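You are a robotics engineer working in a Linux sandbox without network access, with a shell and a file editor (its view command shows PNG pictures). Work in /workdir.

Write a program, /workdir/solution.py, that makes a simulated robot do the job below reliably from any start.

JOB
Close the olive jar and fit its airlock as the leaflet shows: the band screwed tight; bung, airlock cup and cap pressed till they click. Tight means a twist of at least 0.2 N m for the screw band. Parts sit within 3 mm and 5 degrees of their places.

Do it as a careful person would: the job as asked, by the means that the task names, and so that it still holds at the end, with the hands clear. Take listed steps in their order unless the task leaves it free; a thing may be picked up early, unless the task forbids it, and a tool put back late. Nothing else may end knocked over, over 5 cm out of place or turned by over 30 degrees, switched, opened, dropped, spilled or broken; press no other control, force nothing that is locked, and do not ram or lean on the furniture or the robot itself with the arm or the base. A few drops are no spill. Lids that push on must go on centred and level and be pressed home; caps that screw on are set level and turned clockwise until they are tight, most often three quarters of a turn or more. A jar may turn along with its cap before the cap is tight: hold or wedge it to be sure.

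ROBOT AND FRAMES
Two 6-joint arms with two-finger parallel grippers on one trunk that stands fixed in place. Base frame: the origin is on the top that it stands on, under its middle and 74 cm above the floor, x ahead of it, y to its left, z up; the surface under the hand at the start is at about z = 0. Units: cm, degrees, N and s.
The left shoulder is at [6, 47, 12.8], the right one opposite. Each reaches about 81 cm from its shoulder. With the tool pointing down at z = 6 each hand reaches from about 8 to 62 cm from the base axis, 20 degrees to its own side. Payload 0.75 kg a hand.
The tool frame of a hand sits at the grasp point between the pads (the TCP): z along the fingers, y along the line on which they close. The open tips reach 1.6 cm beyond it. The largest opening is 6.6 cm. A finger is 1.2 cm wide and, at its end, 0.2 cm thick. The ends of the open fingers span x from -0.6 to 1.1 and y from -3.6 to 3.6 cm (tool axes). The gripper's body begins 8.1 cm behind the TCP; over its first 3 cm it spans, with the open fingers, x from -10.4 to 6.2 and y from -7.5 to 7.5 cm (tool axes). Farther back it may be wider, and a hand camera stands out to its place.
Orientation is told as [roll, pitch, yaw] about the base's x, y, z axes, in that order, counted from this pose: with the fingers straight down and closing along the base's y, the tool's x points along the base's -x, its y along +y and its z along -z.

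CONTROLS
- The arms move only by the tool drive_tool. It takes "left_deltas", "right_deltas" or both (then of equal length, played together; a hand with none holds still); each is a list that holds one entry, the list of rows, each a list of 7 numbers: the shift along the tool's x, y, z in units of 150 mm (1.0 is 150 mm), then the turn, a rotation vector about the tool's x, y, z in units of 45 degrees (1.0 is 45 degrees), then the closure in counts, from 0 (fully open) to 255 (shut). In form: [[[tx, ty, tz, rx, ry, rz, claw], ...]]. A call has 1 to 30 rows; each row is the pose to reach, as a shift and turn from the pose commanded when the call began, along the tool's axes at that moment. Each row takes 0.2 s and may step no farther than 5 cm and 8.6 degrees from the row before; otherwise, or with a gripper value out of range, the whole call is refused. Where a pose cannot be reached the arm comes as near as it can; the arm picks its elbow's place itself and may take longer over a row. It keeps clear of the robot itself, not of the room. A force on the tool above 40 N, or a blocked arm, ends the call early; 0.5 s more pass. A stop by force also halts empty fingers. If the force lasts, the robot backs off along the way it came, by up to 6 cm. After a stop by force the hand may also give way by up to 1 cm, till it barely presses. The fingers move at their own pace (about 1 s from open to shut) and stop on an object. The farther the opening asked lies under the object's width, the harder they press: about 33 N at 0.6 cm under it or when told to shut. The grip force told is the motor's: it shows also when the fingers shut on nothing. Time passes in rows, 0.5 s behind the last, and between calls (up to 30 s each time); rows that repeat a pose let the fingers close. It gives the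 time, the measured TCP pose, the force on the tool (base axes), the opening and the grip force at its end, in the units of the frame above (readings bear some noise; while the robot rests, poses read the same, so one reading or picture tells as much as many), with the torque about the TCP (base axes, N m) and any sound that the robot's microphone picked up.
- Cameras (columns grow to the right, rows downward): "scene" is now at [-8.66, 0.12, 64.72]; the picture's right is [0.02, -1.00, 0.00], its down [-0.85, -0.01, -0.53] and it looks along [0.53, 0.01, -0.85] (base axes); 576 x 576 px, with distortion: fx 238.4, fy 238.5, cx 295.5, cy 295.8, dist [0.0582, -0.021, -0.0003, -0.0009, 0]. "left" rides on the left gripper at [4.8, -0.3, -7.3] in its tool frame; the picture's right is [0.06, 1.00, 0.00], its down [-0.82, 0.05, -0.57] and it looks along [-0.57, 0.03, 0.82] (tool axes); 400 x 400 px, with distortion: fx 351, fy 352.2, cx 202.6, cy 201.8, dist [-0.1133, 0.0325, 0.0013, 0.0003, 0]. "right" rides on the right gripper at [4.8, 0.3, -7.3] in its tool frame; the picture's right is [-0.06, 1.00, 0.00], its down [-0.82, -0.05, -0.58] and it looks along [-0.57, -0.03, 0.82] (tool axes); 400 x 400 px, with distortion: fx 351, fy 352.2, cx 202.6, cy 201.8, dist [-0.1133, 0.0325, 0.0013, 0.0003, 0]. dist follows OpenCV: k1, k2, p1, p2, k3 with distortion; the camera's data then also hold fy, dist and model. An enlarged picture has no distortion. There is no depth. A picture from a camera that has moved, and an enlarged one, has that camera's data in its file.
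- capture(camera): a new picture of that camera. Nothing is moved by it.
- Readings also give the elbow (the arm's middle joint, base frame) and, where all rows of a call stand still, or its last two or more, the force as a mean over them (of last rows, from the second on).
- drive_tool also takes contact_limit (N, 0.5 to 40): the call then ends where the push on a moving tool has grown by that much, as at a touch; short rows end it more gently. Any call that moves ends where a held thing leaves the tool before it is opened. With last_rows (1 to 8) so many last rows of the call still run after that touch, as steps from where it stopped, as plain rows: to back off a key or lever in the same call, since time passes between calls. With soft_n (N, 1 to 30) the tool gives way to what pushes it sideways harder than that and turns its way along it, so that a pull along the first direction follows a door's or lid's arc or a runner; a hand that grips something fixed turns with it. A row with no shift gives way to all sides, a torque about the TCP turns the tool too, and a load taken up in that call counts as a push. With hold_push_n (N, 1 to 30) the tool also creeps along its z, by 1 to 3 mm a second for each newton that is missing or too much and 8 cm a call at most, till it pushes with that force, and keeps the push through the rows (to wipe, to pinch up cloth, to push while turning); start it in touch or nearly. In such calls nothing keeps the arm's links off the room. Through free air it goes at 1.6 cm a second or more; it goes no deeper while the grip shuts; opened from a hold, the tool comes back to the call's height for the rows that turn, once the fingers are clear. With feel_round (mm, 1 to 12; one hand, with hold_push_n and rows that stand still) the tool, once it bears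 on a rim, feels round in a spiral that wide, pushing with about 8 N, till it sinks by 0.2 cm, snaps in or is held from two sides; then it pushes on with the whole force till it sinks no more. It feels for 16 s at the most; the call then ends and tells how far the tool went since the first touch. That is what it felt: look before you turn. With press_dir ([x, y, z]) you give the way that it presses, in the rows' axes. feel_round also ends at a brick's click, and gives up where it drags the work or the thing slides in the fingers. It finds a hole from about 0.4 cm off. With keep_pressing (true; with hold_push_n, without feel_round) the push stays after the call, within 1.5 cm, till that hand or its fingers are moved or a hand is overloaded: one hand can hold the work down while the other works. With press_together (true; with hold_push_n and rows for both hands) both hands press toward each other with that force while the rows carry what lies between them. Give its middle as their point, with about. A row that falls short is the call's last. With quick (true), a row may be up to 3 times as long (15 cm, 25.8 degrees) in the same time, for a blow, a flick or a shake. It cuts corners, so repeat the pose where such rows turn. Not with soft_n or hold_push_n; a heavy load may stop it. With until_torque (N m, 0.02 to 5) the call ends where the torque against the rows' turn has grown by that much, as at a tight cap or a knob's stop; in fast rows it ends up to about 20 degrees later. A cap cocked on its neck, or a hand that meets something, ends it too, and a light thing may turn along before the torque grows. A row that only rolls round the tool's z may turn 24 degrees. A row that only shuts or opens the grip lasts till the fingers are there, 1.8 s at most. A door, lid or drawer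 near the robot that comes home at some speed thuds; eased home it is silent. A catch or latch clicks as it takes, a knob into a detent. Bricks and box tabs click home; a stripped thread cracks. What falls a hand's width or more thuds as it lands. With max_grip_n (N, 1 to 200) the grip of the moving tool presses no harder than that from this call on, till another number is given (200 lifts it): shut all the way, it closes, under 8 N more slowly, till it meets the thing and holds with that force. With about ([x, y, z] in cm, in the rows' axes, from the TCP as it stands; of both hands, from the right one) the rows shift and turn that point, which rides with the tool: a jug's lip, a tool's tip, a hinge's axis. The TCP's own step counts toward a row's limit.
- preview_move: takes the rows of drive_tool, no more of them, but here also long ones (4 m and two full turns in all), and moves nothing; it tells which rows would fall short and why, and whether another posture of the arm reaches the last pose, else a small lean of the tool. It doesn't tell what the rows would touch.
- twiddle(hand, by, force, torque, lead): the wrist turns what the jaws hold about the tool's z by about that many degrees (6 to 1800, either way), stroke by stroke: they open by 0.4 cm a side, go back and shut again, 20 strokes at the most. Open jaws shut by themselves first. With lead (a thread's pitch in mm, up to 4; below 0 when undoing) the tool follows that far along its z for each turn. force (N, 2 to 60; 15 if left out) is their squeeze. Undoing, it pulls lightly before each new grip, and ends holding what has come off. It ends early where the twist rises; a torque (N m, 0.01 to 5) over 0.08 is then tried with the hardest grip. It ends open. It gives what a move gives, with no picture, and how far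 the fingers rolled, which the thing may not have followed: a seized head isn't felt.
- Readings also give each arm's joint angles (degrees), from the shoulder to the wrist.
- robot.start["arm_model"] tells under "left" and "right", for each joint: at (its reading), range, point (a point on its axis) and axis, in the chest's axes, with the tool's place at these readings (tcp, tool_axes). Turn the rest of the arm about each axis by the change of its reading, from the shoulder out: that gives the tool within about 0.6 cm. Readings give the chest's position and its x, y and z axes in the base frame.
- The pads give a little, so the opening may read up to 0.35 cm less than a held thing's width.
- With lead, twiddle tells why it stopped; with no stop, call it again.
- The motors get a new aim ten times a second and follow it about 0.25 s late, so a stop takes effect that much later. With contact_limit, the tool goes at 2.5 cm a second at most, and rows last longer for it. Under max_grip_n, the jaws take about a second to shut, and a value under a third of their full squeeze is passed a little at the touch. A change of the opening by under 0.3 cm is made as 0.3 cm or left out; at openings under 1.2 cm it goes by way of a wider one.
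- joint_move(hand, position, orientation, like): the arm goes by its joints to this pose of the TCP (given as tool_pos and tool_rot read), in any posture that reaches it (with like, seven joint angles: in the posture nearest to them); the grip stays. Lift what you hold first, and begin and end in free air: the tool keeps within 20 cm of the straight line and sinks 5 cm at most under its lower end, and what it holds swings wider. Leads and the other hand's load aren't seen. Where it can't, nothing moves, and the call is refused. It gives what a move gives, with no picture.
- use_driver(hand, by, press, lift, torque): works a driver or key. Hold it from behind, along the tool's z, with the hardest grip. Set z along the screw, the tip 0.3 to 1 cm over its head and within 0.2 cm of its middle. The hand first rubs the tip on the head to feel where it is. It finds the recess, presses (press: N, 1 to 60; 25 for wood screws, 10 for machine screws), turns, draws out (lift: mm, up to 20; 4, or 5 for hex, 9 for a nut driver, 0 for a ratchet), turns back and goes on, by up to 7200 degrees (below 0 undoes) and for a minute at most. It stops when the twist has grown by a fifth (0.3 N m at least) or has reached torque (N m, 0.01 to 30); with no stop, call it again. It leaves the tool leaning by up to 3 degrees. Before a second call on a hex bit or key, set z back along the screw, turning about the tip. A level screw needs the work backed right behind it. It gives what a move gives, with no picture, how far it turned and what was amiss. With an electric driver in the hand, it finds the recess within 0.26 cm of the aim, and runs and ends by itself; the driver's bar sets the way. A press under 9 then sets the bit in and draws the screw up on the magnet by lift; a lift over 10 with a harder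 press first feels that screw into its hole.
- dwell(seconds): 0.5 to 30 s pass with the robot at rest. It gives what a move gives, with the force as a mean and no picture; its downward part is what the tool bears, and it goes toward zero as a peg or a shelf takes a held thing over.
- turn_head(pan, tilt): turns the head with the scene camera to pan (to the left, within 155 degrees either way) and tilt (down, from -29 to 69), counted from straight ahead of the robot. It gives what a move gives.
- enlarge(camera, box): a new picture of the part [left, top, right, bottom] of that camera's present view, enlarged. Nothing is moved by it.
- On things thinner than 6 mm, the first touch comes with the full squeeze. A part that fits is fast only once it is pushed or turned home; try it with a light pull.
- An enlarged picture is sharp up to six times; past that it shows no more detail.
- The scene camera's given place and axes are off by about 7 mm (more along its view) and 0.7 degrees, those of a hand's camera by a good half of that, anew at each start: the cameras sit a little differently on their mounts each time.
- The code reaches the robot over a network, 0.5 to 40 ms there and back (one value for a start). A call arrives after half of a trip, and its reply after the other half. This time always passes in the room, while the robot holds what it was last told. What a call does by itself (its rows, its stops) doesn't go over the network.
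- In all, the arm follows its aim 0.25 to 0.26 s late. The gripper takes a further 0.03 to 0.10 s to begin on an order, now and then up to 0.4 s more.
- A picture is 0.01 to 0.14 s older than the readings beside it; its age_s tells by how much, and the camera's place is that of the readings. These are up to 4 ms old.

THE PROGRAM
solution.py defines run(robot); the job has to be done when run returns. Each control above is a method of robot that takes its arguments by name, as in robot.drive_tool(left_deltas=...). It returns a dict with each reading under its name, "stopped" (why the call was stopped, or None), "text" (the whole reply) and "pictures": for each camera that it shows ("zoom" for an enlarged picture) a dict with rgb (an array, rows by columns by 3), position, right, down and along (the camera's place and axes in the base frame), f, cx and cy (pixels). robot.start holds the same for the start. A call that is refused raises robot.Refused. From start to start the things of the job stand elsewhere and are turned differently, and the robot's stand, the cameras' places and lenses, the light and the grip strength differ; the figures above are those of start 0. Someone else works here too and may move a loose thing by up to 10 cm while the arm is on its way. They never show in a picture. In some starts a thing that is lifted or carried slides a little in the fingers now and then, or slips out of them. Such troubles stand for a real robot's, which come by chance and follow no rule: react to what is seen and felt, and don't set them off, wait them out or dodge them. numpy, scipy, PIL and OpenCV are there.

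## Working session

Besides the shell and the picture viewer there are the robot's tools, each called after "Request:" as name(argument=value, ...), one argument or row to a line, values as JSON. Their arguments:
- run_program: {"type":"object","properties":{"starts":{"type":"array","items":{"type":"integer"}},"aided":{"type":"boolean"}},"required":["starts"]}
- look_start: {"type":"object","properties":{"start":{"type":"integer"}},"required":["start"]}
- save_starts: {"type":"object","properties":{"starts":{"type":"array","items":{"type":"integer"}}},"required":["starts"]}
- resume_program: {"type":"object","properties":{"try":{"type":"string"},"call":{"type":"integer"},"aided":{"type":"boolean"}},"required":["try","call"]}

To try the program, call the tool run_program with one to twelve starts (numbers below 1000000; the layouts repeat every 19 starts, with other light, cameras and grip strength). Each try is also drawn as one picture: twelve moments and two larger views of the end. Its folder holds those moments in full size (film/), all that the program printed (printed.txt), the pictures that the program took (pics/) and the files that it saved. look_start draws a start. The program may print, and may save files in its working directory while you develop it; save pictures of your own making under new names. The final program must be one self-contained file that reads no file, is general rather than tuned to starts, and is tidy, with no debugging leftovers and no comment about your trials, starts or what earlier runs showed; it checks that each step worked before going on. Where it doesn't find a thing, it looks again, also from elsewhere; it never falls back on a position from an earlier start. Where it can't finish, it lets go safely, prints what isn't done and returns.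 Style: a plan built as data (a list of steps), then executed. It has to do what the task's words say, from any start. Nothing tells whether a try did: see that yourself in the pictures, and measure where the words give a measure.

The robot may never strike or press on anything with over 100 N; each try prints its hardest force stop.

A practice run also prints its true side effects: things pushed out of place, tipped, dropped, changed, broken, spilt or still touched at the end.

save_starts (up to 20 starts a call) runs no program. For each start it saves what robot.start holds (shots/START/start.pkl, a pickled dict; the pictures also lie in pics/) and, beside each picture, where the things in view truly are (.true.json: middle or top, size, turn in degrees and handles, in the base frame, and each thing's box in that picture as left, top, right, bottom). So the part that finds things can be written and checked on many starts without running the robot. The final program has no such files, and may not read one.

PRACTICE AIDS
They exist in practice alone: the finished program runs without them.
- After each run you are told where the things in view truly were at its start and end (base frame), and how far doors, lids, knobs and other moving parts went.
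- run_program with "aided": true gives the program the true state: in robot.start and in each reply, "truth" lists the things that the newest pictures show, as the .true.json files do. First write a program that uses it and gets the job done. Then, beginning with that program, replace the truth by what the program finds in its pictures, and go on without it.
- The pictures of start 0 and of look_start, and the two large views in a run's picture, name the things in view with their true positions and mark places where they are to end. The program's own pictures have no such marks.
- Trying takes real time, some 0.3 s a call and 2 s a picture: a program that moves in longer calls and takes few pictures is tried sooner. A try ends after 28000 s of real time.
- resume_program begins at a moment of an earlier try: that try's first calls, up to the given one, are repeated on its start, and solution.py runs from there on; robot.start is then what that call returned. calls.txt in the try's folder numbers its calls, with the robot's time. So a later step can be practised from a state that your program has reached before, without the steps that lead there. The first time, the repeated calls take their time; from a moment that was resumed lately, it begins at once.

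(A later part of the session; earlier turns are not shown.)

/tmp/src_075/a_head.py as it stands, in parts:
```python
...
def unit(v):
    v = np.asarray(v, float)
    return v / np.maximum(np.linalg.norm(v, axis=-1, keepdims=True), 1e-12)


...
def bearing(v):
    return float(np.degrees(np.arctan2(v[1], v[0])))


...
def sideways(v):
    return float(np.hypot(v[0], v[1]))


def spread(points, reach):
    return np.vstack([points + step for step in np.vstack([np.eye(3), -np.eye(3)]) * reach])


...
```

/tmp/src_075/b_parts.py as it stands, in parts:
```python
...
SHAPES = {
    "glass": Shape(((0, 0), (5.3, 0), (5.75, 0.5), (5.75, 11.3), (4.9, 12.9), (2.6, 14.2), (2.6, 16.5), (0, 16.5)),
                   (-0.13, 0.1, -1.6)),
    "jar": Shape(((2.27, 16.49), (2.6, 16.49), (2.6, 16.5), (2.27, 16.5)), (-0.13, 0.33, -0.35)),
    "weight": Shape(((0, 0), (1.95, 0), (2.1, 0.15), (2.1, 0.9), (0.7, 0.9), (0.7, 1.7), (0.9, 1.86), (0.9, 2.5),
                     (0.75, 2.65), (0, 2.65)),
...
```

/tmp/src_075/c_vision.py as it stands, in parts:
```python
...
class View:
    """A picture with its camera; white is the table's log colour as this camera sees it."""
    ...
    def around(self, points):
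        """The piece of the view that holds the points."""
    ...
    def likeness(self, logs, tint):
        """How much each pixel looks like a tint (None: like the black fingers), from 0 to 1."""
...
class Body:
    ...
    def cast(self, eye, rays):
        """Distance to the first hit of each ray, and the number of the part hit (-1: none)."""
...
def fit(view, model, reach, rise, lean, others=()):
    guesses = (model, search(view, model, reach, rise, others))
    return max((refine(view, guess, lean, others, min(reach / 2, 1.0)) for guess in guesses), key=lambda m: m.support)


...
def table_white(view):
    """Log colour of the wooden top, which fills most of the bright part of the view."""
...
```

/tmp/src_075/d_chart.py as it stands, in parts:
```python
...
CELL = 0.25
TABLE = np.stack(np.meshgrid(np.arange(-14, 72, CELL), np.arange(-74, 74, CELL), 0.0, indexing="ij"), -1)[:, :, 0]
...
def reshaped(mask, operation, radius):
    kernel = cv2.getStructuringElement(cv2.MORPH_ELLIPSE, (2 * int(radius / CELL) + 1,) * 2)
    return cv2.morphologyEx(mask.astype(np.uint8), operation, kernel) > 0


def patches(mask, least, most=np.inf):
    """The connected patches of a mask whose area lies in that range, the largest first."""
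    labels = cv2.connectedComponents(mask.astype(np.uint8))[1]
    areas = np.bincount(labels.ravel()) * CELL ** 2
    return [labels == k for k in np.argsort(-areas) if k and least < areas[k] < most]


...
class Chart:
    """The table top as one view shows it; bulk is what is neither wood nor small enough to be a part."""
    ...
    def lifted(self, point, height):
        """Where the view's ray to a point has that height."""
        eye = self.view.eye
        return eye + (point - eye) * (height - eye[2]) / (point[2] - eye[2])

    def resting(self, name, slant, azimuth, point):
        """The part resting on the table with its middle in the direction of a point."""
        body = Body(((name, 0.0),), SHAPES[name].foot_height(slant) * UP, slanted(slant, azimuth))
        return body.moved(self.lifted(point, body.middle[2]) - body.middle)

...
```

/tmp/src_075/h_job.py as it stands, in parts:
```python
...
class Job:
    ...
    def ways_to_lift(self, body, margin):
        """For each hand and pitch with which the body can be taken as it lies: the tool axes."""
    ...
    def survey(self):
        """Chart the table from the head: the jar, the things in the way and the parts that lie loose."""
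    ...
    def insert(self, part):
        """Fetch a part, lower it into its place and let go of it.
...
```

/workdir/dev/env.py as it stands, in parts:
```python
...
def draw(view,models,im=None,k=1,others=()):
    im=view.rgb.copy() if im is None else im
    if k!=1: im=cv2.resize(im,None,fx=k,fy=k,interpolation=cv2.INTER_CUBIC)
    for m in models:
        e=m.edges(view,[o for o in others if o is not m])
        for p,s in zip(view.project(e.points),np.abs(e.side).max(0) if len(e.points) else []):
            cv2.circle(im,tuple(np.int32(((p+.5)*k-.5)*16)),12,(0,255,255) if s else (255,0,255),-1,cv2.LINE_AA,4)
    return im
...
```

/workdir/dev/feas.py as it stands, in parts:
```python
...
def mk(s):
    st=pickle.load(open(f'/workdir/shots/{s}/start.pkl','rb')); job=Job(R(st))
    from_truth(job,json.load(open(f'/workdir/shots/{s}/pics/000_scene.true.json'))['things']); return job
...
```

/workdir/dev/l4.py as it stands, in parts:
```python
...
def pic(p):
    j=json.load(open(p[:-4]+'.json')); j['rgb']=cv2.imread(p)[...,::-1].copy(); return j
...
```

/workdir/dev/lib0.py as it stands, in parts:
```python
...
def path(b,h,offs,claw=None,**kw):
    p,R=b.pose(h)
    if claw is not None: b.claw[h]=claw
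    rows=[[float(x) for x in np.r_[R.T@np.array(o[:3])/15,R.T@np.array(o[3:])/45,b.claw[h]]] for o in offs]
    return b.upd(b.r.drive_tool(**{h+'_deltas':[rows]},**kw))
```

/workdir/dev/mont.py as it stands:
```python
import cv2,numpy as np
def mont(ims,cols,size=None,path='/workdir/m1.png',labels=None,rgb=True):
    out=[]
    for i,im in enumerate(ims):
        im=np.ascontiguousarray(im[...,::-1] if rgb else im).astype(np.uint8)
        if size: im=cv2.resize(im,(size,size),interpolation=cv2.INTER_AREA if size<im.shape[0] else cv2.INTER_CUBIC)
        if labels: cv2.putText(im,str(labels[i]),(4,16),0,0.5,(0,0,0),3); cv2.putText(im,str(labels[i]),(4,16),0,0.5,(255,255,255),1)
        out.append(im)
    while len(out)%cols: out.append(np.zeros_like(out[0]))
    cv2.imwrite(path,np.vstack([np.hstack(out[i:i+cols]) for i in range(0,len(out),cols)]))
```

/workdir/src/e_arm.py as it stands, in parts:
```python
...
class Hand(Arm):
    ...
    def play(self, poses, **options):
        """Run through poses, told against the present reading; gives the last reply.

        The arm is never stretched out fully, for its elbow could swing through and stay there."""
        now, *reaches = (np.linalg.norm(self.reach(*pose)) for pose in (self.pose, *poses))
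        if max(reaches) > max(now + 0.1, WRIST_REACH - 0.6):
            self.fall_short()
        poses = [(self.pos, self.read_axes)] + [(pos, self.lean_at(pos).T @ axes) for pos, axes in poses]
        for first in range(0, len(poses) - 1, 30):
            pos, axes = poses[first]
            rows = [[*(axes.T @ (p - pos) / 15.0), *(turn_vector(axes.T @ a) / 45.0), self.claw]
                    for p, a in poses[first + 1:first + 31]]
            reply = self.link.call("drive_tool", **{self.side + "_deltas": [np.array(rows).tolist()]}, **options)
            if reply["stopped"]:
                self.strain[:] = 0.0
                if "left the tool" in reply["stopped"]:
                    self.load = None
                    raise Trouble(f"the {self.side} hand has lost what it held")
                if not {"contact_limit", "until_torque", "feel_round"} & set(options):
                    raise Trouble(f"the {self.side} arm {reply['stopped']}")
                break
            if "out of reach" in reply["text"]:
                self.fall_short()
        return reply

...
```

```bash
cd /workdir && cat dev/dbg.py | head -150; ls runs/075_start314/pics | grep png | tr '\n' ' ' | cut -c1-4000
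```

```text
import pickle, sys, time, traceback
np.set_printoptions(precision=2, suppress=True, linewidth=160)
LOG=open('log.txt','w'); SAVED=[]; CTX={'tag':'','link':None,'n':0}
def pr(*a): print(f"[{CTX['n']} {CTX['link'].state['t'] if CTX['link'] else 0:.0f}]",*a,file=LOG,flush=True)
KEY={'olive jar':'jar','stoneware weight':'weight','rubber seal':'seal','lid with a hole':'lid','airlock float':'float','screw band':'band','rubber bung':'bung','airlock cup':'cup','airlock cap':'cap','airlock holder':'holder','leaflet':'leaflet'}
def plain(v): return dict(vars(v)) if hasattr(v,'pos') else [plain(x) for x in v] if isinstance(v,(list,tuple)) and v and hasattr(v[0],'pos') else v
def keep(tag,view,**kw): SAVED.append(dict(tag=tag,n=CTX['n'],view=dict(vars(view)),**{k:plain(v) for k,v in kw.items()}))
def dump(): pickle.dump(SAVED,open('saved.pkl','wb'))
def show(h,tag=''):
    s=h.link.state
    pr(tag,'p',h.pos,'F',h.reading('contact_force'),s.get(h.side+'_mean force'),'M',h.reading('moment'),'w',h.opening,h.reading('grasp_force'))
_fit=fit
def fit(view,model,reach,depth,lean,others=()):
    out=_fit(view,model,reach,depth,lean,others); name='+'.join(n for n,_ in model.parts) if hasattr(model,'parts') else 'fingers'
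    keep(name,view,guess=model,body=out,others=list(others),args=(reach,depth,lean))
    pr(f'  fit#{len(SAVED)-1}',name,'moved',out.middle-model.middle,'turn',swing(model.axis,out.axis) if hasattr(model,'parts') else '','at',out.pos,f'sup {out.support:.2f}', f'fill {fill(view,out,others):.2f}' if hasattr(model,'parts') else '', f'rel {others[0].pos-out.at(others[0].pos[2]-out.pos[2])}' if others else '')
    return out
_call=Link.call
def call(self,name,**a):
    CTX['link']=self; CTX['n']+=1
    r=_call(self,name,**a)
    if r.get('stopped'): pr('STOP',r['stopped'])
    if name not in('capture','enlarge'):
        lines=[l for l in r['text'].split('\n') if not l.startswith(('left_','right_','t:','chest','head','stopped in')) and l.strip() and 'joints allow' not in l]
        if lines: pr('TEXT',' | '.join(lines)[:400])
    if 'truth' in r and name in('capture','enlarge'):
        T={KEY[t['name']]:t for t in r['truth']}; CTX.setdefault('T',{}).update(T); J=CTX['T'].get('jar')
        if J:
            near=[f"{k} {np.array(t['centre'])-flat(J['centre'])} tilt {t['tilt']}"+(f" yaw {t['yaw']}" if k=='band' else '') for k,t in T.items() if t['centre'][2]>10 and k!='leaflet']
            if 'jar' in T and T['jar']['centre']+[T['jar']['yaw'],T['jar']['tilt']]!=CTX.get('J'): CTX['J']=T['jar']['centre']+[T['jar']['yaw'],T['jar']['tilt']]; near.append(f"JAR {CTX['J']}")
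            near=[x for x in near if x not in CTX.get('near',[])]; CTX['near']=CTX.get('near',[])[-12:]+near
            if near: pr('   TRUE','; '.join(near))
    return r
Link.call=call
def traced(cls,*names):
    for n in names:
        def wrap_(f,n=n):
            def g(self,*a,**k):
                pr(n,*[x.side if isinstance(x,Hand) else x.name if isinstance(x,Part) else x for x in a if isinstance(x,(str,int,float,Hand,Part))])
                return f(self,*a,**k)
            return g
        if hasattr(cls,n): setattr(cls,n,wrap_(getattr(cls,n)))
traced(Job,'take','align','relay','put','screw','press','in_place','start_afresh','centre','flatten','click','set_down','approach','come_over')
_gauge=Job.gauge
def gauge(self,h,n):
    x,m,b=_gauge(self,h,n); pr('GAUGE',n.name,'held' if h.load else 'free',m,f'slant {b:.1f} sup {x.support:.2f} w {h.opening}'); return x,m,b
Job.gauge=gauge
_bear=Hand.bear_down
def bear(self,depth,force=0.0):
    p=self.pos; r=_bear(self,depth,force); pr(f'bear {depth:.2f} {force} went',self.pos-p,'F',self.reading('contact_force')); return r
Hand.bear_down=bear
_feel=Hand.feel
def feel(self,w):
    p=self.pos; _feel(self,w); pr(f'FEEL {w} went',self.pos-p)
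Hand.feel=feel
_play=Hand.play
def play(self,poses,**o):
    r=_play(self,poses,**o)
    if 'until_torque' in o: show(self,f'STROKE q6 {self.joints[5]}')
    return r
Hand.play=play
_survey=Job.survey
def survey(self):
    _survey(self); pr('SURVEY',' '.join(f"{n}{b.middle[:2]}s{b.slant:.0f}:{b.support:.2f}" for n,b in self.room.things.items()),'fix',len(self.room.fixtures))
Job.survey=survey
_init=Trouble.__init__
def tinit(self,*a): Exception.__init__(self,*a); pr('TROUBLE',*a)
Trouble.__init__=tinit
_parts=Chart.parts; _jars=Chart.jars
def quiet(f):
    def g(self,*a):
        global fit
        loud=fit; fit=_fit
        if f is _parts: keep('chart',self.view)
        try: return f(self,*a)
        finally: fit=loud
    return g
Chart.parts=quiet(_parts); Chart.jars=quiet(_jars)

def from_truth(job,things):
    T={KEY[t['name']]:t for t in things}; cols=[]
    for n,t in T.items():
        c=np.array(t['centre'],float)
        if n=='leaflet':
            for a in np.arange(-21,21.1,3):
                for b in np.arange(-9,9.1,3): cols.append((*(c+a*heading(t['yaw'])+b*heading(t['yaw']+90))[:2],2,26.5*(1-abs(b)/9.65)))
        elif n=='holder': cols+=[(c[0],c[1]+d,3.4,2.2) for d in(-1.5,1.5)]
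        elif n=='cup' and t['tilt']>45: ax=heading(t['yaw']+CUPSIGN); job.room.things[n]=Body(((n,0.),),c-3.5*ax,ax)
        else: job.room.things[n]=Body(((n,0.),),flat(c))
    job.room.fixtures=np.array(cols)
CUPSIGN=-90
def resumed(robot):
    if 'arm_model' not in robot.start:
        robot.start['arm_model']={'left':{'point':[0,[6,47,0]]},'right':{'point':[0,[6,-47,0]]}}
    if len(robot.start.get('pictures',()))<3:
        robot.start['pictures']={s:robot.capture(camera=s)['pictures'][s] for s in('left','right','scene')}
    return robot
def midjob(robot,upto):
    job=Job(robot); names=list(PARTS); job.placed=names[:names.index(upto)]; job.clicks={n:-1 for n in job.placed}
    job.room.stack_top=max([16.5]+[PARTS[n].seat+SHAPES[n].height for n in job.placed])
    T={KEY[t['name']]:t for t in robot.capture(camera='scene')['truth']}
    for h in job.hands:
        if not h.parked: h.grip(6.6); h.shift(4*UP)
    job.room.things={'jar':Body((('jar',0.),),flat(T['jar']['centre']))}
    job.survey()
    for h in job.hands: h.grip(6.6); h.calibrate()
    return job
def experiment(f):
    def run(robot):
        try: f(resumed(robot))
        except Exception: pr(traceback.format_exc()); print(traceback.format_exc()[-400:])
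        finally: dump()
    return run
_nudge=Hand.nudge
def nudge(self,s):
    p=self.pos; n=CTX['n']; _nudge(self,s); pr('NUDGE',s,'went',self.pos-p,'calls',CTX['n']-n)
Hand.nudge=nudge
000_left.png 000_right.png 000_scene.png 003_scene.png 004_zoom.png 005_zoom.png 006_zoom.png 007_left.png 009_right.png 012_zoom.png 014_zoom.png 017_zoom.png 021_zoom.png 024_zoom.png 028_zoom.png 033_zoom.png 041_zoom.png 043_zoom.png 049_zoom.png 053_zoom.png 056_zoom.png 060_zoom.png 063_zoom.png 066_zoom.png 070_zoom.png 072_zoom.png 078_zoom.png 087_zoom.png 093_zoom.png 098_zoom.png 101_zoom.png 103_zoom.png 105_zoom.png 109_zoom.png 112_zoom.png 115_zoom.png 118_zoom.png 121_zoom.png 126_zoom.png 130_zoom.png 132_zoom.png 134_zoom.png 139_zoom.png 142_zoom.png 146_zoom.png 151_zoom.png 154_zoom.png 158_zoom.png 162_zoom.png 167_zoom.png 173_zoom.png 187_zoom.png 203_zoom.png 216_zoom.png 228_zoom.png 242_zoom.png 257_zoom.png 266_zoom.png 269_zoom.png 271_zoom.png 275_zoom.png 277_zoom.png 280_zoom.png 287_zoom.png 289_zoom.png 291_zoom.png 295_zoom.png 299_zoom.png 308_zoom.png 313_zoom.png 321_zoom.png 323_zoom.png 331_zoom.png 332_right.png 339_scene.png 340_zoom.png 341_zoom.png 342_zoom.png 343_scene.png 344_zoom.png 345_zoom.png 346_zoom.png 347_scene.png 348_zoom.png 349_zoom.png 350_zoom.png 351_scene.png 352_zoom.png 353_zoom.png 354_zoom.png 355_zoom.png 356_zoom.png 357_zoom.png 359_right.png 362_left.png 365_right.png 367_zoom.png 368_right.png 374_scene.png 375_zoom.png 376_zoom.png 377_zoom.png 378_scene.png 379_zoom.png 380_zoom.png 381_zoom.png 382_zoom.png 383_zoom.png 384_zoom.png 386_right.png 389_left.png 392_right.png 395_left.png 399_right.png 402_left.png 405_right.png 408_left.png 411_right.png 416_scene.png 417_zoom.png 418_zoom.png 419_zoom.png 420_scene.png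 421_zoom.png 422_zoom.png 423_zoom.png 424_scene.png 425_zoom.png 426_zoom.png 427_zoom.png 430_zoom.png 432_zoom.png 434_zoom.png 438_zoom.png 446_zoom.png 448_zoom.png 450_zoom.png 454_zoom.png 456_zoom.png 459_zoom.png 466_zoom.png 470_zoom.png 472_zoom.png 477_zoom.png 480_zoom.png 481_zoom.png 486_zoom.png 492_zoom.png 495_zoom.png 499_zoom.png 501_zoom.png 504_zoom.png 508_zoom.png 510_zoom.png 515_zoom.png 517_zoom.png 519_zoom.png 521_zoom.png 523_zoom.png 528_zoom.png 530_zoom.png 533_zoom.png 538_zoom.png 540_zoom.png 545_zoom.png 553_zoom.png 562_zoom.png 564_zoom.png 
```

View /workdir/runs/075_start314/film.png

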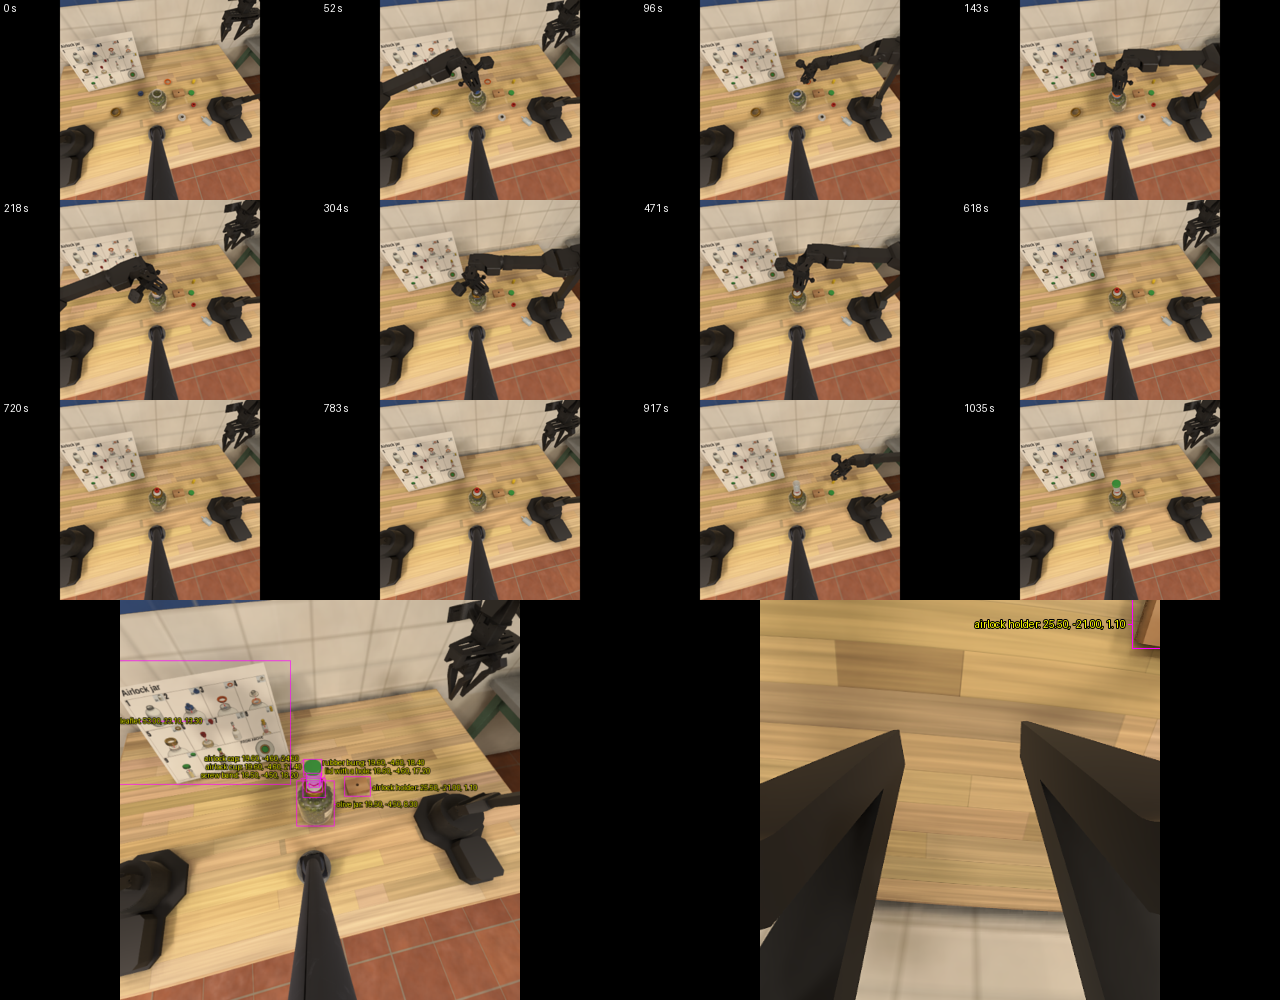

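```bash
cd /workdir && python3 - <<'E'
import sys; sys.path.insert(0,'dev')
from mont import mont
import cv2,glob
fs=sorted(glob.glob('runs/075_start314/pics/*.png'))
fs=[f for f in fs if int(f.split('/')[-1][:3]) in (6,323,331,332,342,346,350,353,355,365,367,368,377,411,430,432)]
mont([cv2.imread(f) for f in fs][:16],4,380,labels=[f.split('/')[-1] for f in fs],rgb=False)
E
sed -n 283,400p runs/075_start314/calls.txt | tr '\n' ';' | sed 's/drive_tool/d/g'
```

```text
283 552.5 s d;284 552.5 s enlarge;285 555.3 s d;286 556.4 s d;287 557.5 s d;288 559.4 s d;289 568.7 s d;290 569.8 s d;291 569.8 s enlarge;292 573.4 s capture;293 578.4 s d;294 579.9 s d;295 580.6 s d;296 581.7 s d;297 588.7 s d;298 590.6 s d;299 590.6 s capture;300 590.6 s enlarge;301 590.7 s enlarge;302 590.7 s enlarge;303 604.6 s capture;304 604.7 s enlarge;305 604.8 s enlarge;306 604.8 s enlarge;307 617.8 s capture;308 617.9 s enlarge;309 617.9 s enlarge;310 618.0 s enlarge;311 629.9 s capture;312 629.9 s enlarge;313 630.0 s enlarge;314 630.0 s enlarge;315 630.1 s enlarge;316 630.1 s enlarge;317 630.2 s enlarge;318 638.1 s d;319 638.1 s capture;320 642.5 s d;321 646.4 s d;322 646.4 s capture;323 652.3 s d;324 656.3 s d;325 656.3 s capture;326 662.0 s d;327 662.0 s enlarge;328 664.3 s capture;329 665.5 s d;330 666.2 s d;331 667.3 s d;332 670.5 s d;333 670.5 s capture;334 670.5 s enlarge;335 670.6 s enlarge;336 670.6 s enlarge;337 681.7 s capture;338 681.8 s enlarge;339 681.8 s enlarge;340 681.9 s enlarge;341 681.9 s enlarge;342 682.0 s enlarge;343 682.0 s enlarge;344 690.1 s d;345 690.1 s capture;346 694.3 s d;347 698.5 s d;348 698.5 s capture;349 703.3 s d;350 707.3 s d;351 707.3 s capture;352 712.4 s d;353 715.9 s d;354 715.9 s capture;355 719.9 s d;356 723.2 s d;357 723.2 s capture;358 727.9 s d;359 731.4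 s d;360 731.4 s capture;361 734.6 s d;362 738.1 s d;363 738.1 s capture;364 742.1 s d;365 745.2 s d;366 745.2 s capture;367 748.0 s d;368 750.9 s d;369 750.9 s capture;370 752.6 s d;371 753.3 s d;372 754.5 s d;373 756.9 s d;374 756.9 s capture;375 756.9 s enlarge;376 756.9 s enlarge;377 757.0 s enlarge;378 770.2 s capture;379 770.2 s enlarge;380 770.3 s enlarge;381 770.4 s enlarge;382 783.5 s capture;383 783.5 s enlarge;384 783.6 s enlarge;385 783.6 s enlarge;386 803.4 s d;387 805.1 s d;388 805.1 s enlarge;389 810.9 s d;390 810.9 s enlarge;391 812.8 s d;392 812.8 s enlarge;393 814.9 s d;394 817.2 s d;395 818.5 s d;396 818.5 s enlarge;397 823.9 s d;398 825.6 s d;399 827.6 s d;400 828.8 s d;
```

View /workdir/m1.png

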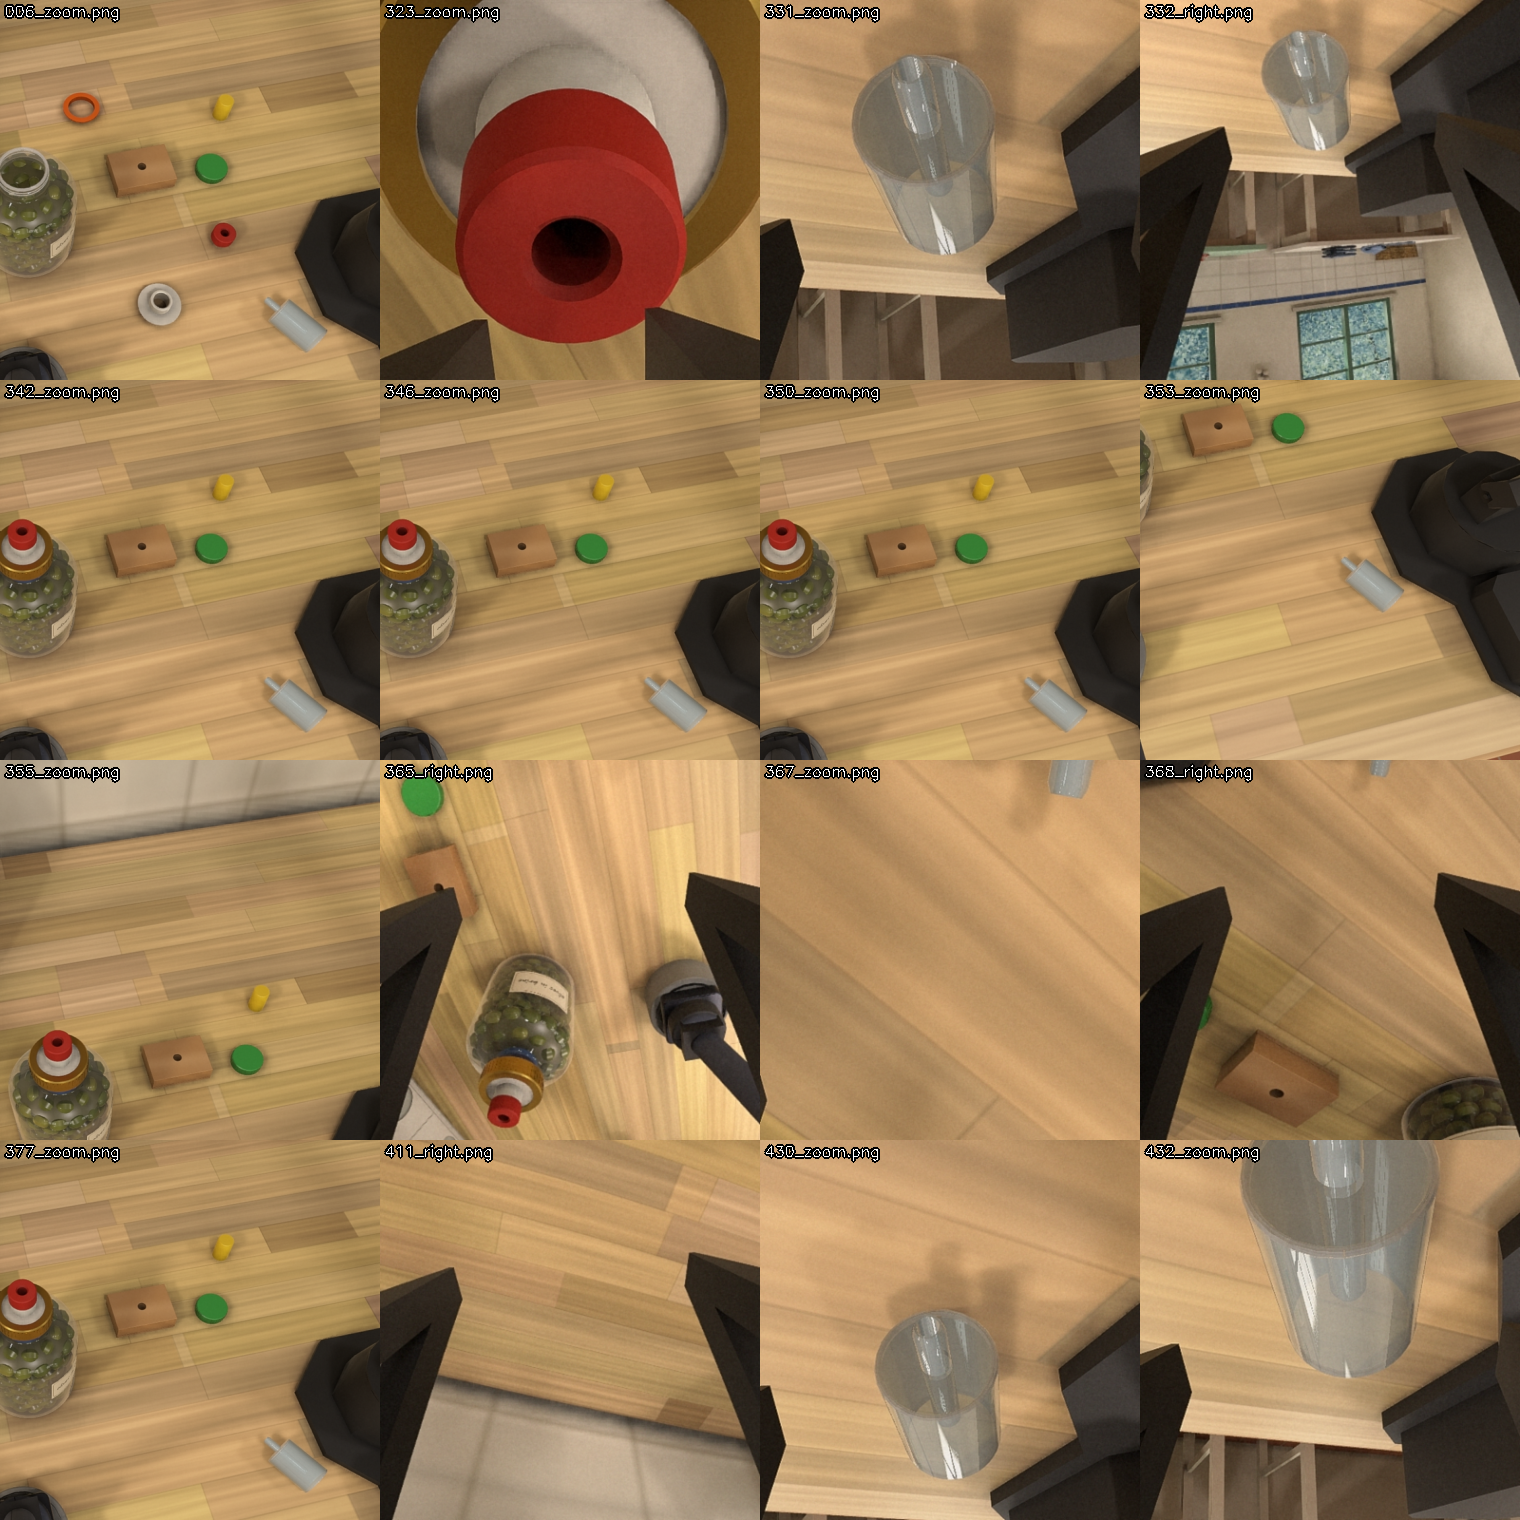

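```bash
cd /workdir && cat dev/env.py dev/feas.py | head -80; cat dev/p304.py 2>/dev/null | head -40
```

```text
import glob,pickle,json,sys,time
for f in sorted(glob.glob('/workdir/src/[a-y]_*.py')): exec(compile(open(f).read(),f,'exec'),globals())
from mont import mont
np.set_printoptions(precision=2, suppress=True, linewidth=160)
def rpy2R(r): return Rotation.from_euler('xyz',r,degrees=True).as_matrix()@np.diag([-1.,1,-1])
def draw(view,models,im=None,k=1,others=()):
    im=view.rgb.copy() if im is None else im
    if k!=1: im=cv2.resize(im,None,fx=k,fy=k,interpolation=cv2.INTER_CUBIC)
    for m in models:
        e=m.edges(view,[o for o in others if o is not m])
        for p,s in zip(view.project(e.points),np.abs(e.side).max(0) if len(e.points) else []):
            cv2.circle(im,tuple(np.int32(((p+.5)*k-.5)*16)),12,(0,255,255) if s else (255,0,255),-1,cv2.LINE_AA,4)
    return im
def crop(view,body,im,k=1,m=1.25):
    px=view.project(body.hull()); c=((px.min(0)+px.max(0))/2+.5)*k; s=int((px.max(0)-px.min(0)).max()*m*k)
    return cv2.getRectSubPix(im,(s,s),tuple(float(x) for x in c))
KEY={'olive jar':'jar','stoneware weight':'weight','rubber seal':'seal','lid with a hole':'lid','airlock float':'float','screw band':'band','rubber bung':'bung','airlock cup':'cup','airlock cap':'cap','airlock holder':'holder','leaflet':'leaflet'}
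def truth(s): return {KEY[t['name']]:t for t in json.load(open(f'/workdir/shots/{s%19}/pics/000_scene.true.json'))['things']}
def last(n=-1): return sorted(glob.glob('/workdir/runs/*'))[n]
def load(d=None):
    out=pickle.load(open((d or last())+'/saved.pkl','rb'))
    for s in out:
        v=View.__new__(View); v.__dict__.update(s['view']); s['view']=v
        for k,b in s.items():
            if isinstance(b,dict) and 'parts' in b: s[k]=Body(**b)
            elif k=='others': s[k]=[Body(**o) for o in b]
            elif isinstance(b,dict) and 'opening' in b: s[k]=Fingers(**b)
    return out
def wrap(d): return (np.asarray(d)+180.)%360.-180.
from env import *
import multiprocessing as mp
exec(open('/workdir/dev/dbg.py').read().split('def from_truth')[1].split('def resumed')[0].join(['def from_truth','']))
class R:
    def __init__(s,st): s.start=st
def mk(s):
    st=pickle.load(open(f'/workdir/shots/{s}/start.pkl','rb')); job=Job(R(st))
    from_truth(job,json.load(open(f'/workdir/shots/{s}/pics/000_scene.true.json'))['things']); return job
def one(s):
    job=mk(s); 
    try: h,ax=job.way_to_screw(PARTS['band']); o=f"{h.side} tilt {angle(-UP,ax[:,2]):.0f}"
    except Trouble as e: o=str(e)
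    return f"{s} jar {job.room.things['jar'].pos[:2]} screw {o}"
if __name__=='__main__':
    with mp.Pool(2) as p:
        for r in p.imap(one,range(19)): print(r)
from l4 import *
s=304; d='/workdir/runs/071_start304'
job=mk(s); job.room.things={}
fs=sorted(glob.glob(d+'/pics/*.png')); i=[k for k,f in enumerate(fs) if f.endswith('scene.png')][2]
queue=[pic(f) for f in fs[i:i+4]]; job.link.picture=lambda *a: queue.pop(0); job.park=lambda h:None
job.survey()
fx=job.room.fixtures; print(fx[fx[:,2]>2], job.jar.pos, job.remoteness(job.jar.pos))
hand,poses,goal=job.way_to_push(); print(hand.side,goal)
def gap_true(P):
    q=np.abs(P-(30.5,-16,1.1))-(2.6,4.0,1.1)
def rep(pose):
    B=pose[0]+GRIPPER_BODY@pose[1].T; g=gap_true(B); e,w=hand.chain(hand.inverse(*pose))[:2]
    return f'{pose[0]} z-axis {pose[1][:,2]} x {pose[1][:,0]} planned {job.room.clearance(hand,pose):.1f} true body {g.min():.1f} at {GRIPPER_BODY[g.argmin()]} {B[g.argmin()]}'
for p in poses: print(rep(p))
for h in job.hands:
    h.link.state[h.side+'_tool_pos']=list(h.home[0]); h.link.state[h.side+'_tool_rot']=list(Rotation.from_matrix(h.home[1]@TOOL_DOWN).as_euler('xyz',degrees=True))
high=hand.reaching(poses[0][0]+2*UP,poses[0][1])
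for p in job.room.route(hand,high)[-6:]: print('  ',rep(p))
print([t for t in json.load(open('/workdir/shots/304/pics/000_scene.true.json'))['things'] if 'holder' in t['name']])
```

```bash
cd /workdir && cat dev/l4.py | head -20; ls shots | tr '\n' ' '; cat > dev/p314.py <<'E'
from l4 import *
s=314; d='/workdir/runs/075_start314'
job=mk(10); T=job.room.things['cup']; print('true',T.middle,bearing(T.axis))
job.room.things={}; job.room.stack_top=19.7
fs=sorted(glob.glob(d+'/pics/*.png'))
for i in [k for k,f in enumerate(fs) if f.endswith('scene.png')][1:]:
    if not all(f.endswith('zoom.png') for f in fs[i+1:i+4]): continue
    queue=[pic(f) for f in fs[i:i+4]]; job.link.picture=lambda *a: queue.pop(0); job.park=lambda h:None
    try: job.survey()
    except Exception as e: print(fs[i][-14:],'x',repr(e)); continue
    b=job.room.things.get('cup')
    if b is None: print(fs[i][-14:],None); continue
    out=[]
    for c in (0,1,2):
        job.hands[1].caution=c
        out.append([len(job.ways_to_lift(b,m)) for m in (0,-0.6,-1.3)])
    print(fs[i][-14:],b.middle,round(bearing(b.axis)),b.slant,round(b.support,2),out)
E
cd dev && time python3 p314.py
```

```text
"""offline survey on the first pictures of stored runs"""
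from env import *
from feas import mk
from multiprocessing import Pool
import os
def pic(p):
    j=json.load(open(p[:-4]+'.json')); j['rgb']=cv2.imread(p)[...,::-1].copy(); return j
def first(d):
    fs=sorted(glob.glob(d+'/pics/*.png'))
    for i,f in enumerate(fs):
        if f.endswith('scene.png') and '/000_' not in f and len(fs)>i+3 and all(g.endswith('zoom.png') for g in fs[i+1:i+4]): return fs[i:i+4] if i<5 else None
def one(d):
    s=int(d.split('start')[-1]); fs=first(d)
    if not fs: return None
    job=mk(s%19); T=truth(s); job.room.things={}; job.room.stack_top=16.5
    queue=[pic(f) for f in fs]; job.link.picture=lambda *a: queue.pop(0); job.park=lambda h:None; job.hand_charts=lambda p:()
    try: job.survey()
    except Trouble as t: return f'{s} NO JAR'
    out=[]
    for n in ['jar']+ORDER:
0 1 10 100 101 102 103 104 105 106 107 108 109 11 110 111 112 113 114 115 116 117 118 119 12 120 121 122 123 124 125 126 127 128 129 13 130 131 132 133 134 135 136 137 138 139 14 140 141 142 143 144 145 146 147 148 149 15 150 151 152 153 154 155 156 157 158 159 16 160 161 162 163 164 165 166 167 168 169 17 170 171 172 173 174 175 176 177 178 179 18 180 181 182 183 184 185 186 187 188 189 19 190 191 192 193 194 195 196 197 198 199 2 20 200 201 202 203 204 205 206 207 208 209 21 210 211 212 213 214 215 216 217 218 219 22 220 221 222 223 224 225 226 227 228 229 23 230 231 232 233 234 235 236 237 238 239 24 240 241 242 243 244 245 246 247 248 249 25 250 251 252 253 254 255 256 257 258 259 26 260 261 262 263 264 265 266 267 268 269 27 270 271 272 273 274 275 276 277 278 279 28 280 281 282 283 284 285 286 287 288 289 29 290 291 292 293 294 295 296 297 298 3 30 304 31 32 33 34 35 36 37 38 4 5 6 63 7 8 9 true [  1.79 -32.01   1.8 ] -143.0
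/003_scene.png [  2.27 -33.52   1.8 ] 32 90.0 0.77 [[0, 0, 2], [0, 0, 0], [0, 0, 0]]
/339_scene.png [  2.27 -33.52   1.8 ] 32 90.0 0.76 [[0, 0, 2], [0, 0, 0], [0, 0, 0]]
/343_scene.png [  2.27 -33.52   1.8 ] 32 90.0 0.77 [[0, 0, 2], [0, 0, 0], [0, 0, 0]]
/347_scene.png [  2.28 -33.52   1.8 ] 32 90.0 0.79 [[0, 0, 2], [0, 0, 0], [0, 0, 0]]
/351_scene.png [  2.28 -33.52   1.8 ] 32 90.0 0.79 [[0, 0, 2], [0, 0, 0], [0, 0, 0]]
/374_scene.png [  2.27 -33.52   1.8 ] 32 90.0 0.78 [[0, 0, 2], [0, 0, 0], [0, 0, 0]]
/378_scene.png [  2.28 -33.52   1.8 ] 32 90.0 0.79 [[0, 0, 2], [0, 0, 0], [0, 0, 0]]
/416_scene.png [  2.27 -33.52   1.8 ] 32 90.0 0.77 [[0, 0, 2], [0, 0, 0], [0, 0, 0]]
/420_scene.png [  2.27 -33.52   1.8 ] 32 90.0 0.78 [[0, 0, 2], [0, 0, 0], [0, 0, 0]]
/424_scene.png [  3.83 -32.57   1.8 ] -148 90.0 0.91 [[8, 8, 12], [4, 6, 8], [2, 2, 6]]
real	2m23.984s
user	2m21.628s
sys	0m1.826s
```

```bash
cd /workdir && cat > dev/p314b.py <<'E'
from l4 import *
d='/workdir/runs/075_start314/pics/'
whole=View(pic(d+'339_scene.png')); whole.white=table_white(whole)
ch=Chart(View(pic(d+'342_zoom.png'),whole.white))
like=(ch.view.likeness(ch.logs,SHAPES['cup'].tint)>0.5)&~ch.bulk
like=reshaped(like,cv2.MORPH_CLOSE,0.5)
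ims=[];labs=[]
for patch in patches(like,3.0,60.0)[:3]:
    point,near=TABLE[patch].mean(0),reshaped(patch,cv2.MORPH_DILATE,3.0)&ch.seen
    if sideways(point-(2,-33,0))>6: continue
    print(point,patch.sum()*CELL**2)
    view=ch.view.around(spread(ch.lifted(point,1.5)[None],7.5))
    def overlap(body):
        covered=body.cast(view.eye,unit(TABLE[near]-view.eye))[1]>=0
        return (covered&patch[near]).sum()/(covered|patch[near]).sum()
    for az in range(0,360,30):
        g=ch.resting('cup',90,az,point); b=fit(view,g,1.2,1.0,10.0)
        print(az,round(overlap(g),2),'->',round(bearing(b.axis)),b.middle,round(b.slant),round(b.support,2),round(b.detail,2),round(overlap(b),2))
        ims.append(draw(view,[b],k=3)); labs.append(az)
mont(ims,4,380,labels=labs)
E
cd dev && time python3 p314b.py
```

```text
[  3.58 -33.92   0.  ] 24.75
0 0.6 -> -3 [  3.46 -33.14   1.91] 89 0.32 0.09 0.54
30 0.7 -> 32 [  2.23 -33.39   2.05] 89 0.69 0.75 0.84
60 0.64 -> 62 [  3.29 -33.09   1.7 ] 85 0.28 0.34 0.64
90 0.46 -> 90 [  2.63 -33.44   1.98] 91 0.25 0.21 0.5
120 0.42 -> 120 [  3.68 -32.31   1.42] 92 0.29 0.14 0.4
150 0.48 -> 151 [  3.28 -32.28   1.54] 90 0.23 0.11 0.44
180 0.62 -> -177 [  3.07 -32.59   1.63] 84 0.25 0.12 0.57
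210 0.76 -> -148 [  3.82 -32.55   1.84] 91 0.85 0.47 0.94
240 0.6 -> -119 [  3.56 -33.19   2.03] 100 0.38 0.2 0.59
270 0.47 -> -89 [  2.94 -32.2    1.52] 94 0.27 0.21 0.51
300 0.41 -> -63 [  3.98 -32.89   2.06] 96 0.33 0.25 0.4
330 0.46 -> -32 [  2.88 -33.78   2.1 ] 98 0.26 0.15 0.44
real	0m3.853s
user	0m3.713s
sys	0m0.133s
```

View /workdir/m1.png

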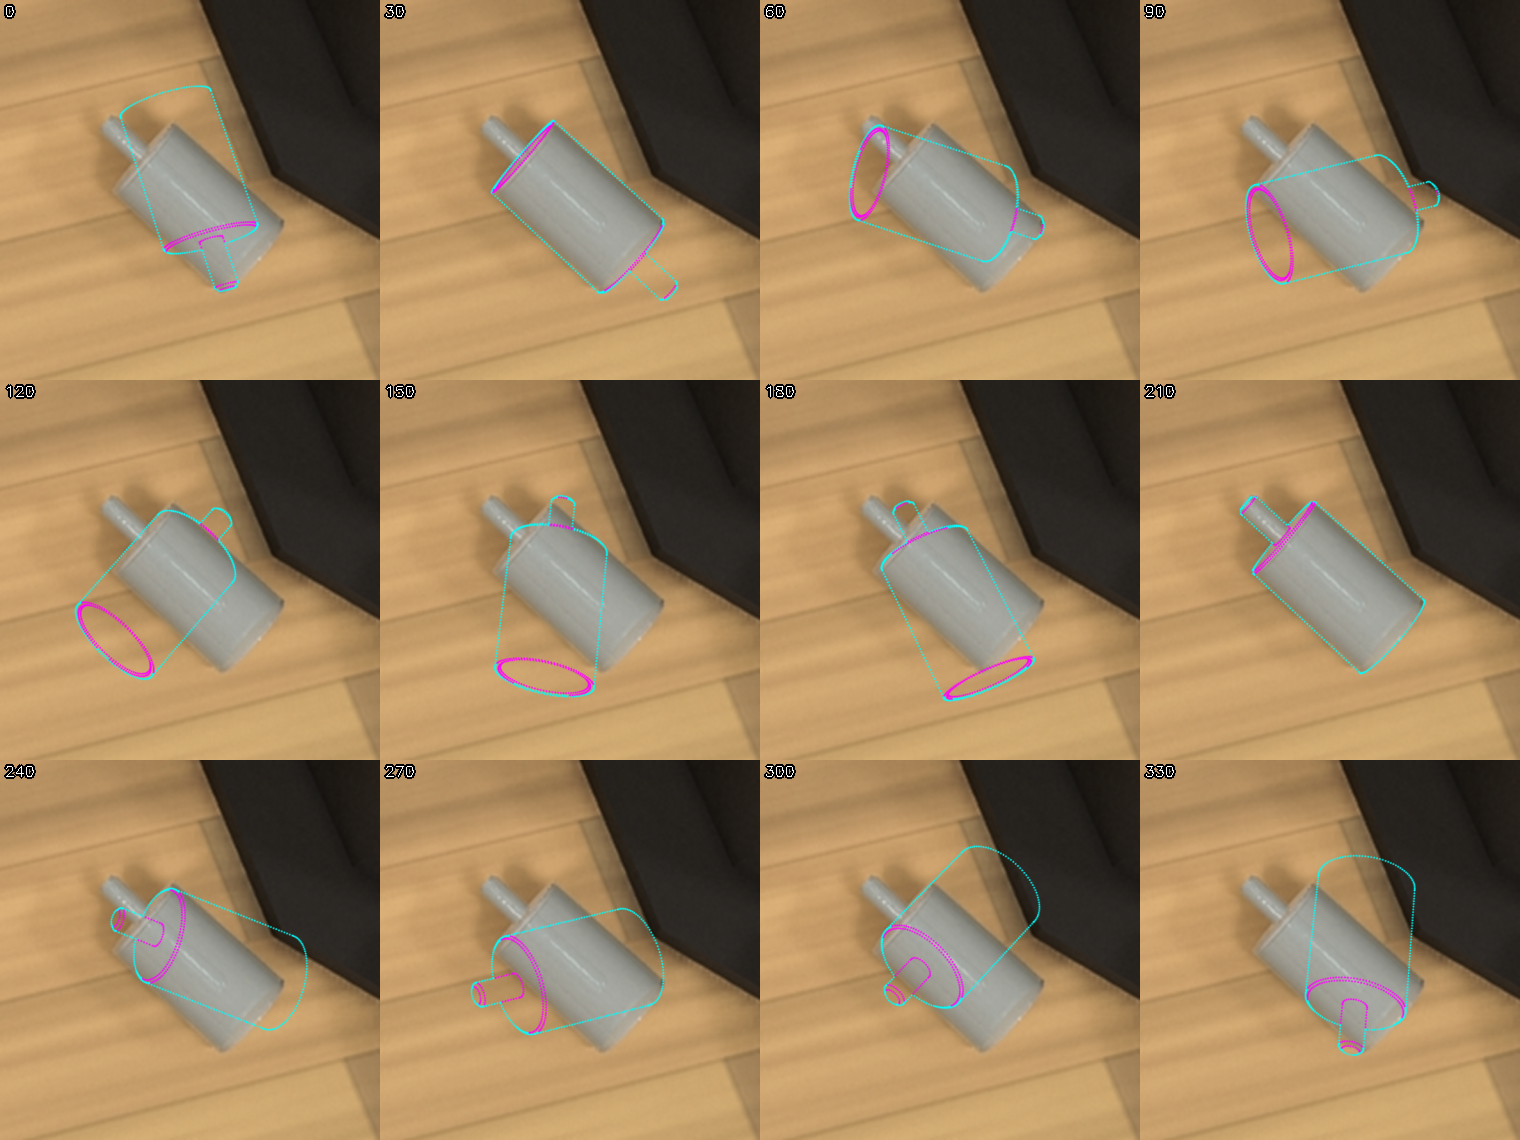

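```bash
cd /workdir && sed -n 20,60p dev/l4.py; nproc; ls runs | wc -l; du -sh runs; df -h /workdir | tail -1
```

```text
    for n in ['jar']+ORDER:
        b=job.room.things.get(n)
        if b is None: out.append(f'MISSING {n}'); continue
        e=sideways(b.middle-T[n]['centre'])
        if e>2.5 or (n!='jar' and b.upset) or b.support<0.72: out.append(f'{n} e{e:.1f} s{b.slant:.0f} {b.support:.2f}')
    fx=job.room.fixtures
    if not any(abs(f[2]-4.6)<.01 for f in fx): out.append('NOHOLDER')
    lf=fx[fx[:,2]==1.5]
    if not len(lf): out.append('NOLEAFLET')
    elif 'leaflet' in T and sideways(lf[:,:2].mean(0)-T['leaflet']['centre'][:2])>4: out.append(f"leaflet off {sideways(lf[:,:2].mean(0)-T['leaflet']['centre'][:2]):.0f}")
    return f"{s} min {min(b.support for b in job.room.things.values()):.2f} jar {job.jar.support:.2f} "+' | '.join(out)
if __name__=='__main__':
    ds={}
    for pat in sys.argv[1:]:
        for d in sorted(glob.glob(f'/workdir/runs/{pat}')): ds[d.split('start')[-1]]=d
    with Pool(2) as p:
        for r in p.imap(one,ds.values()):
            if r: print(r,flush=True)
2
276
19G	runs
/dev/vda        252G   22G   60G  27% /
```

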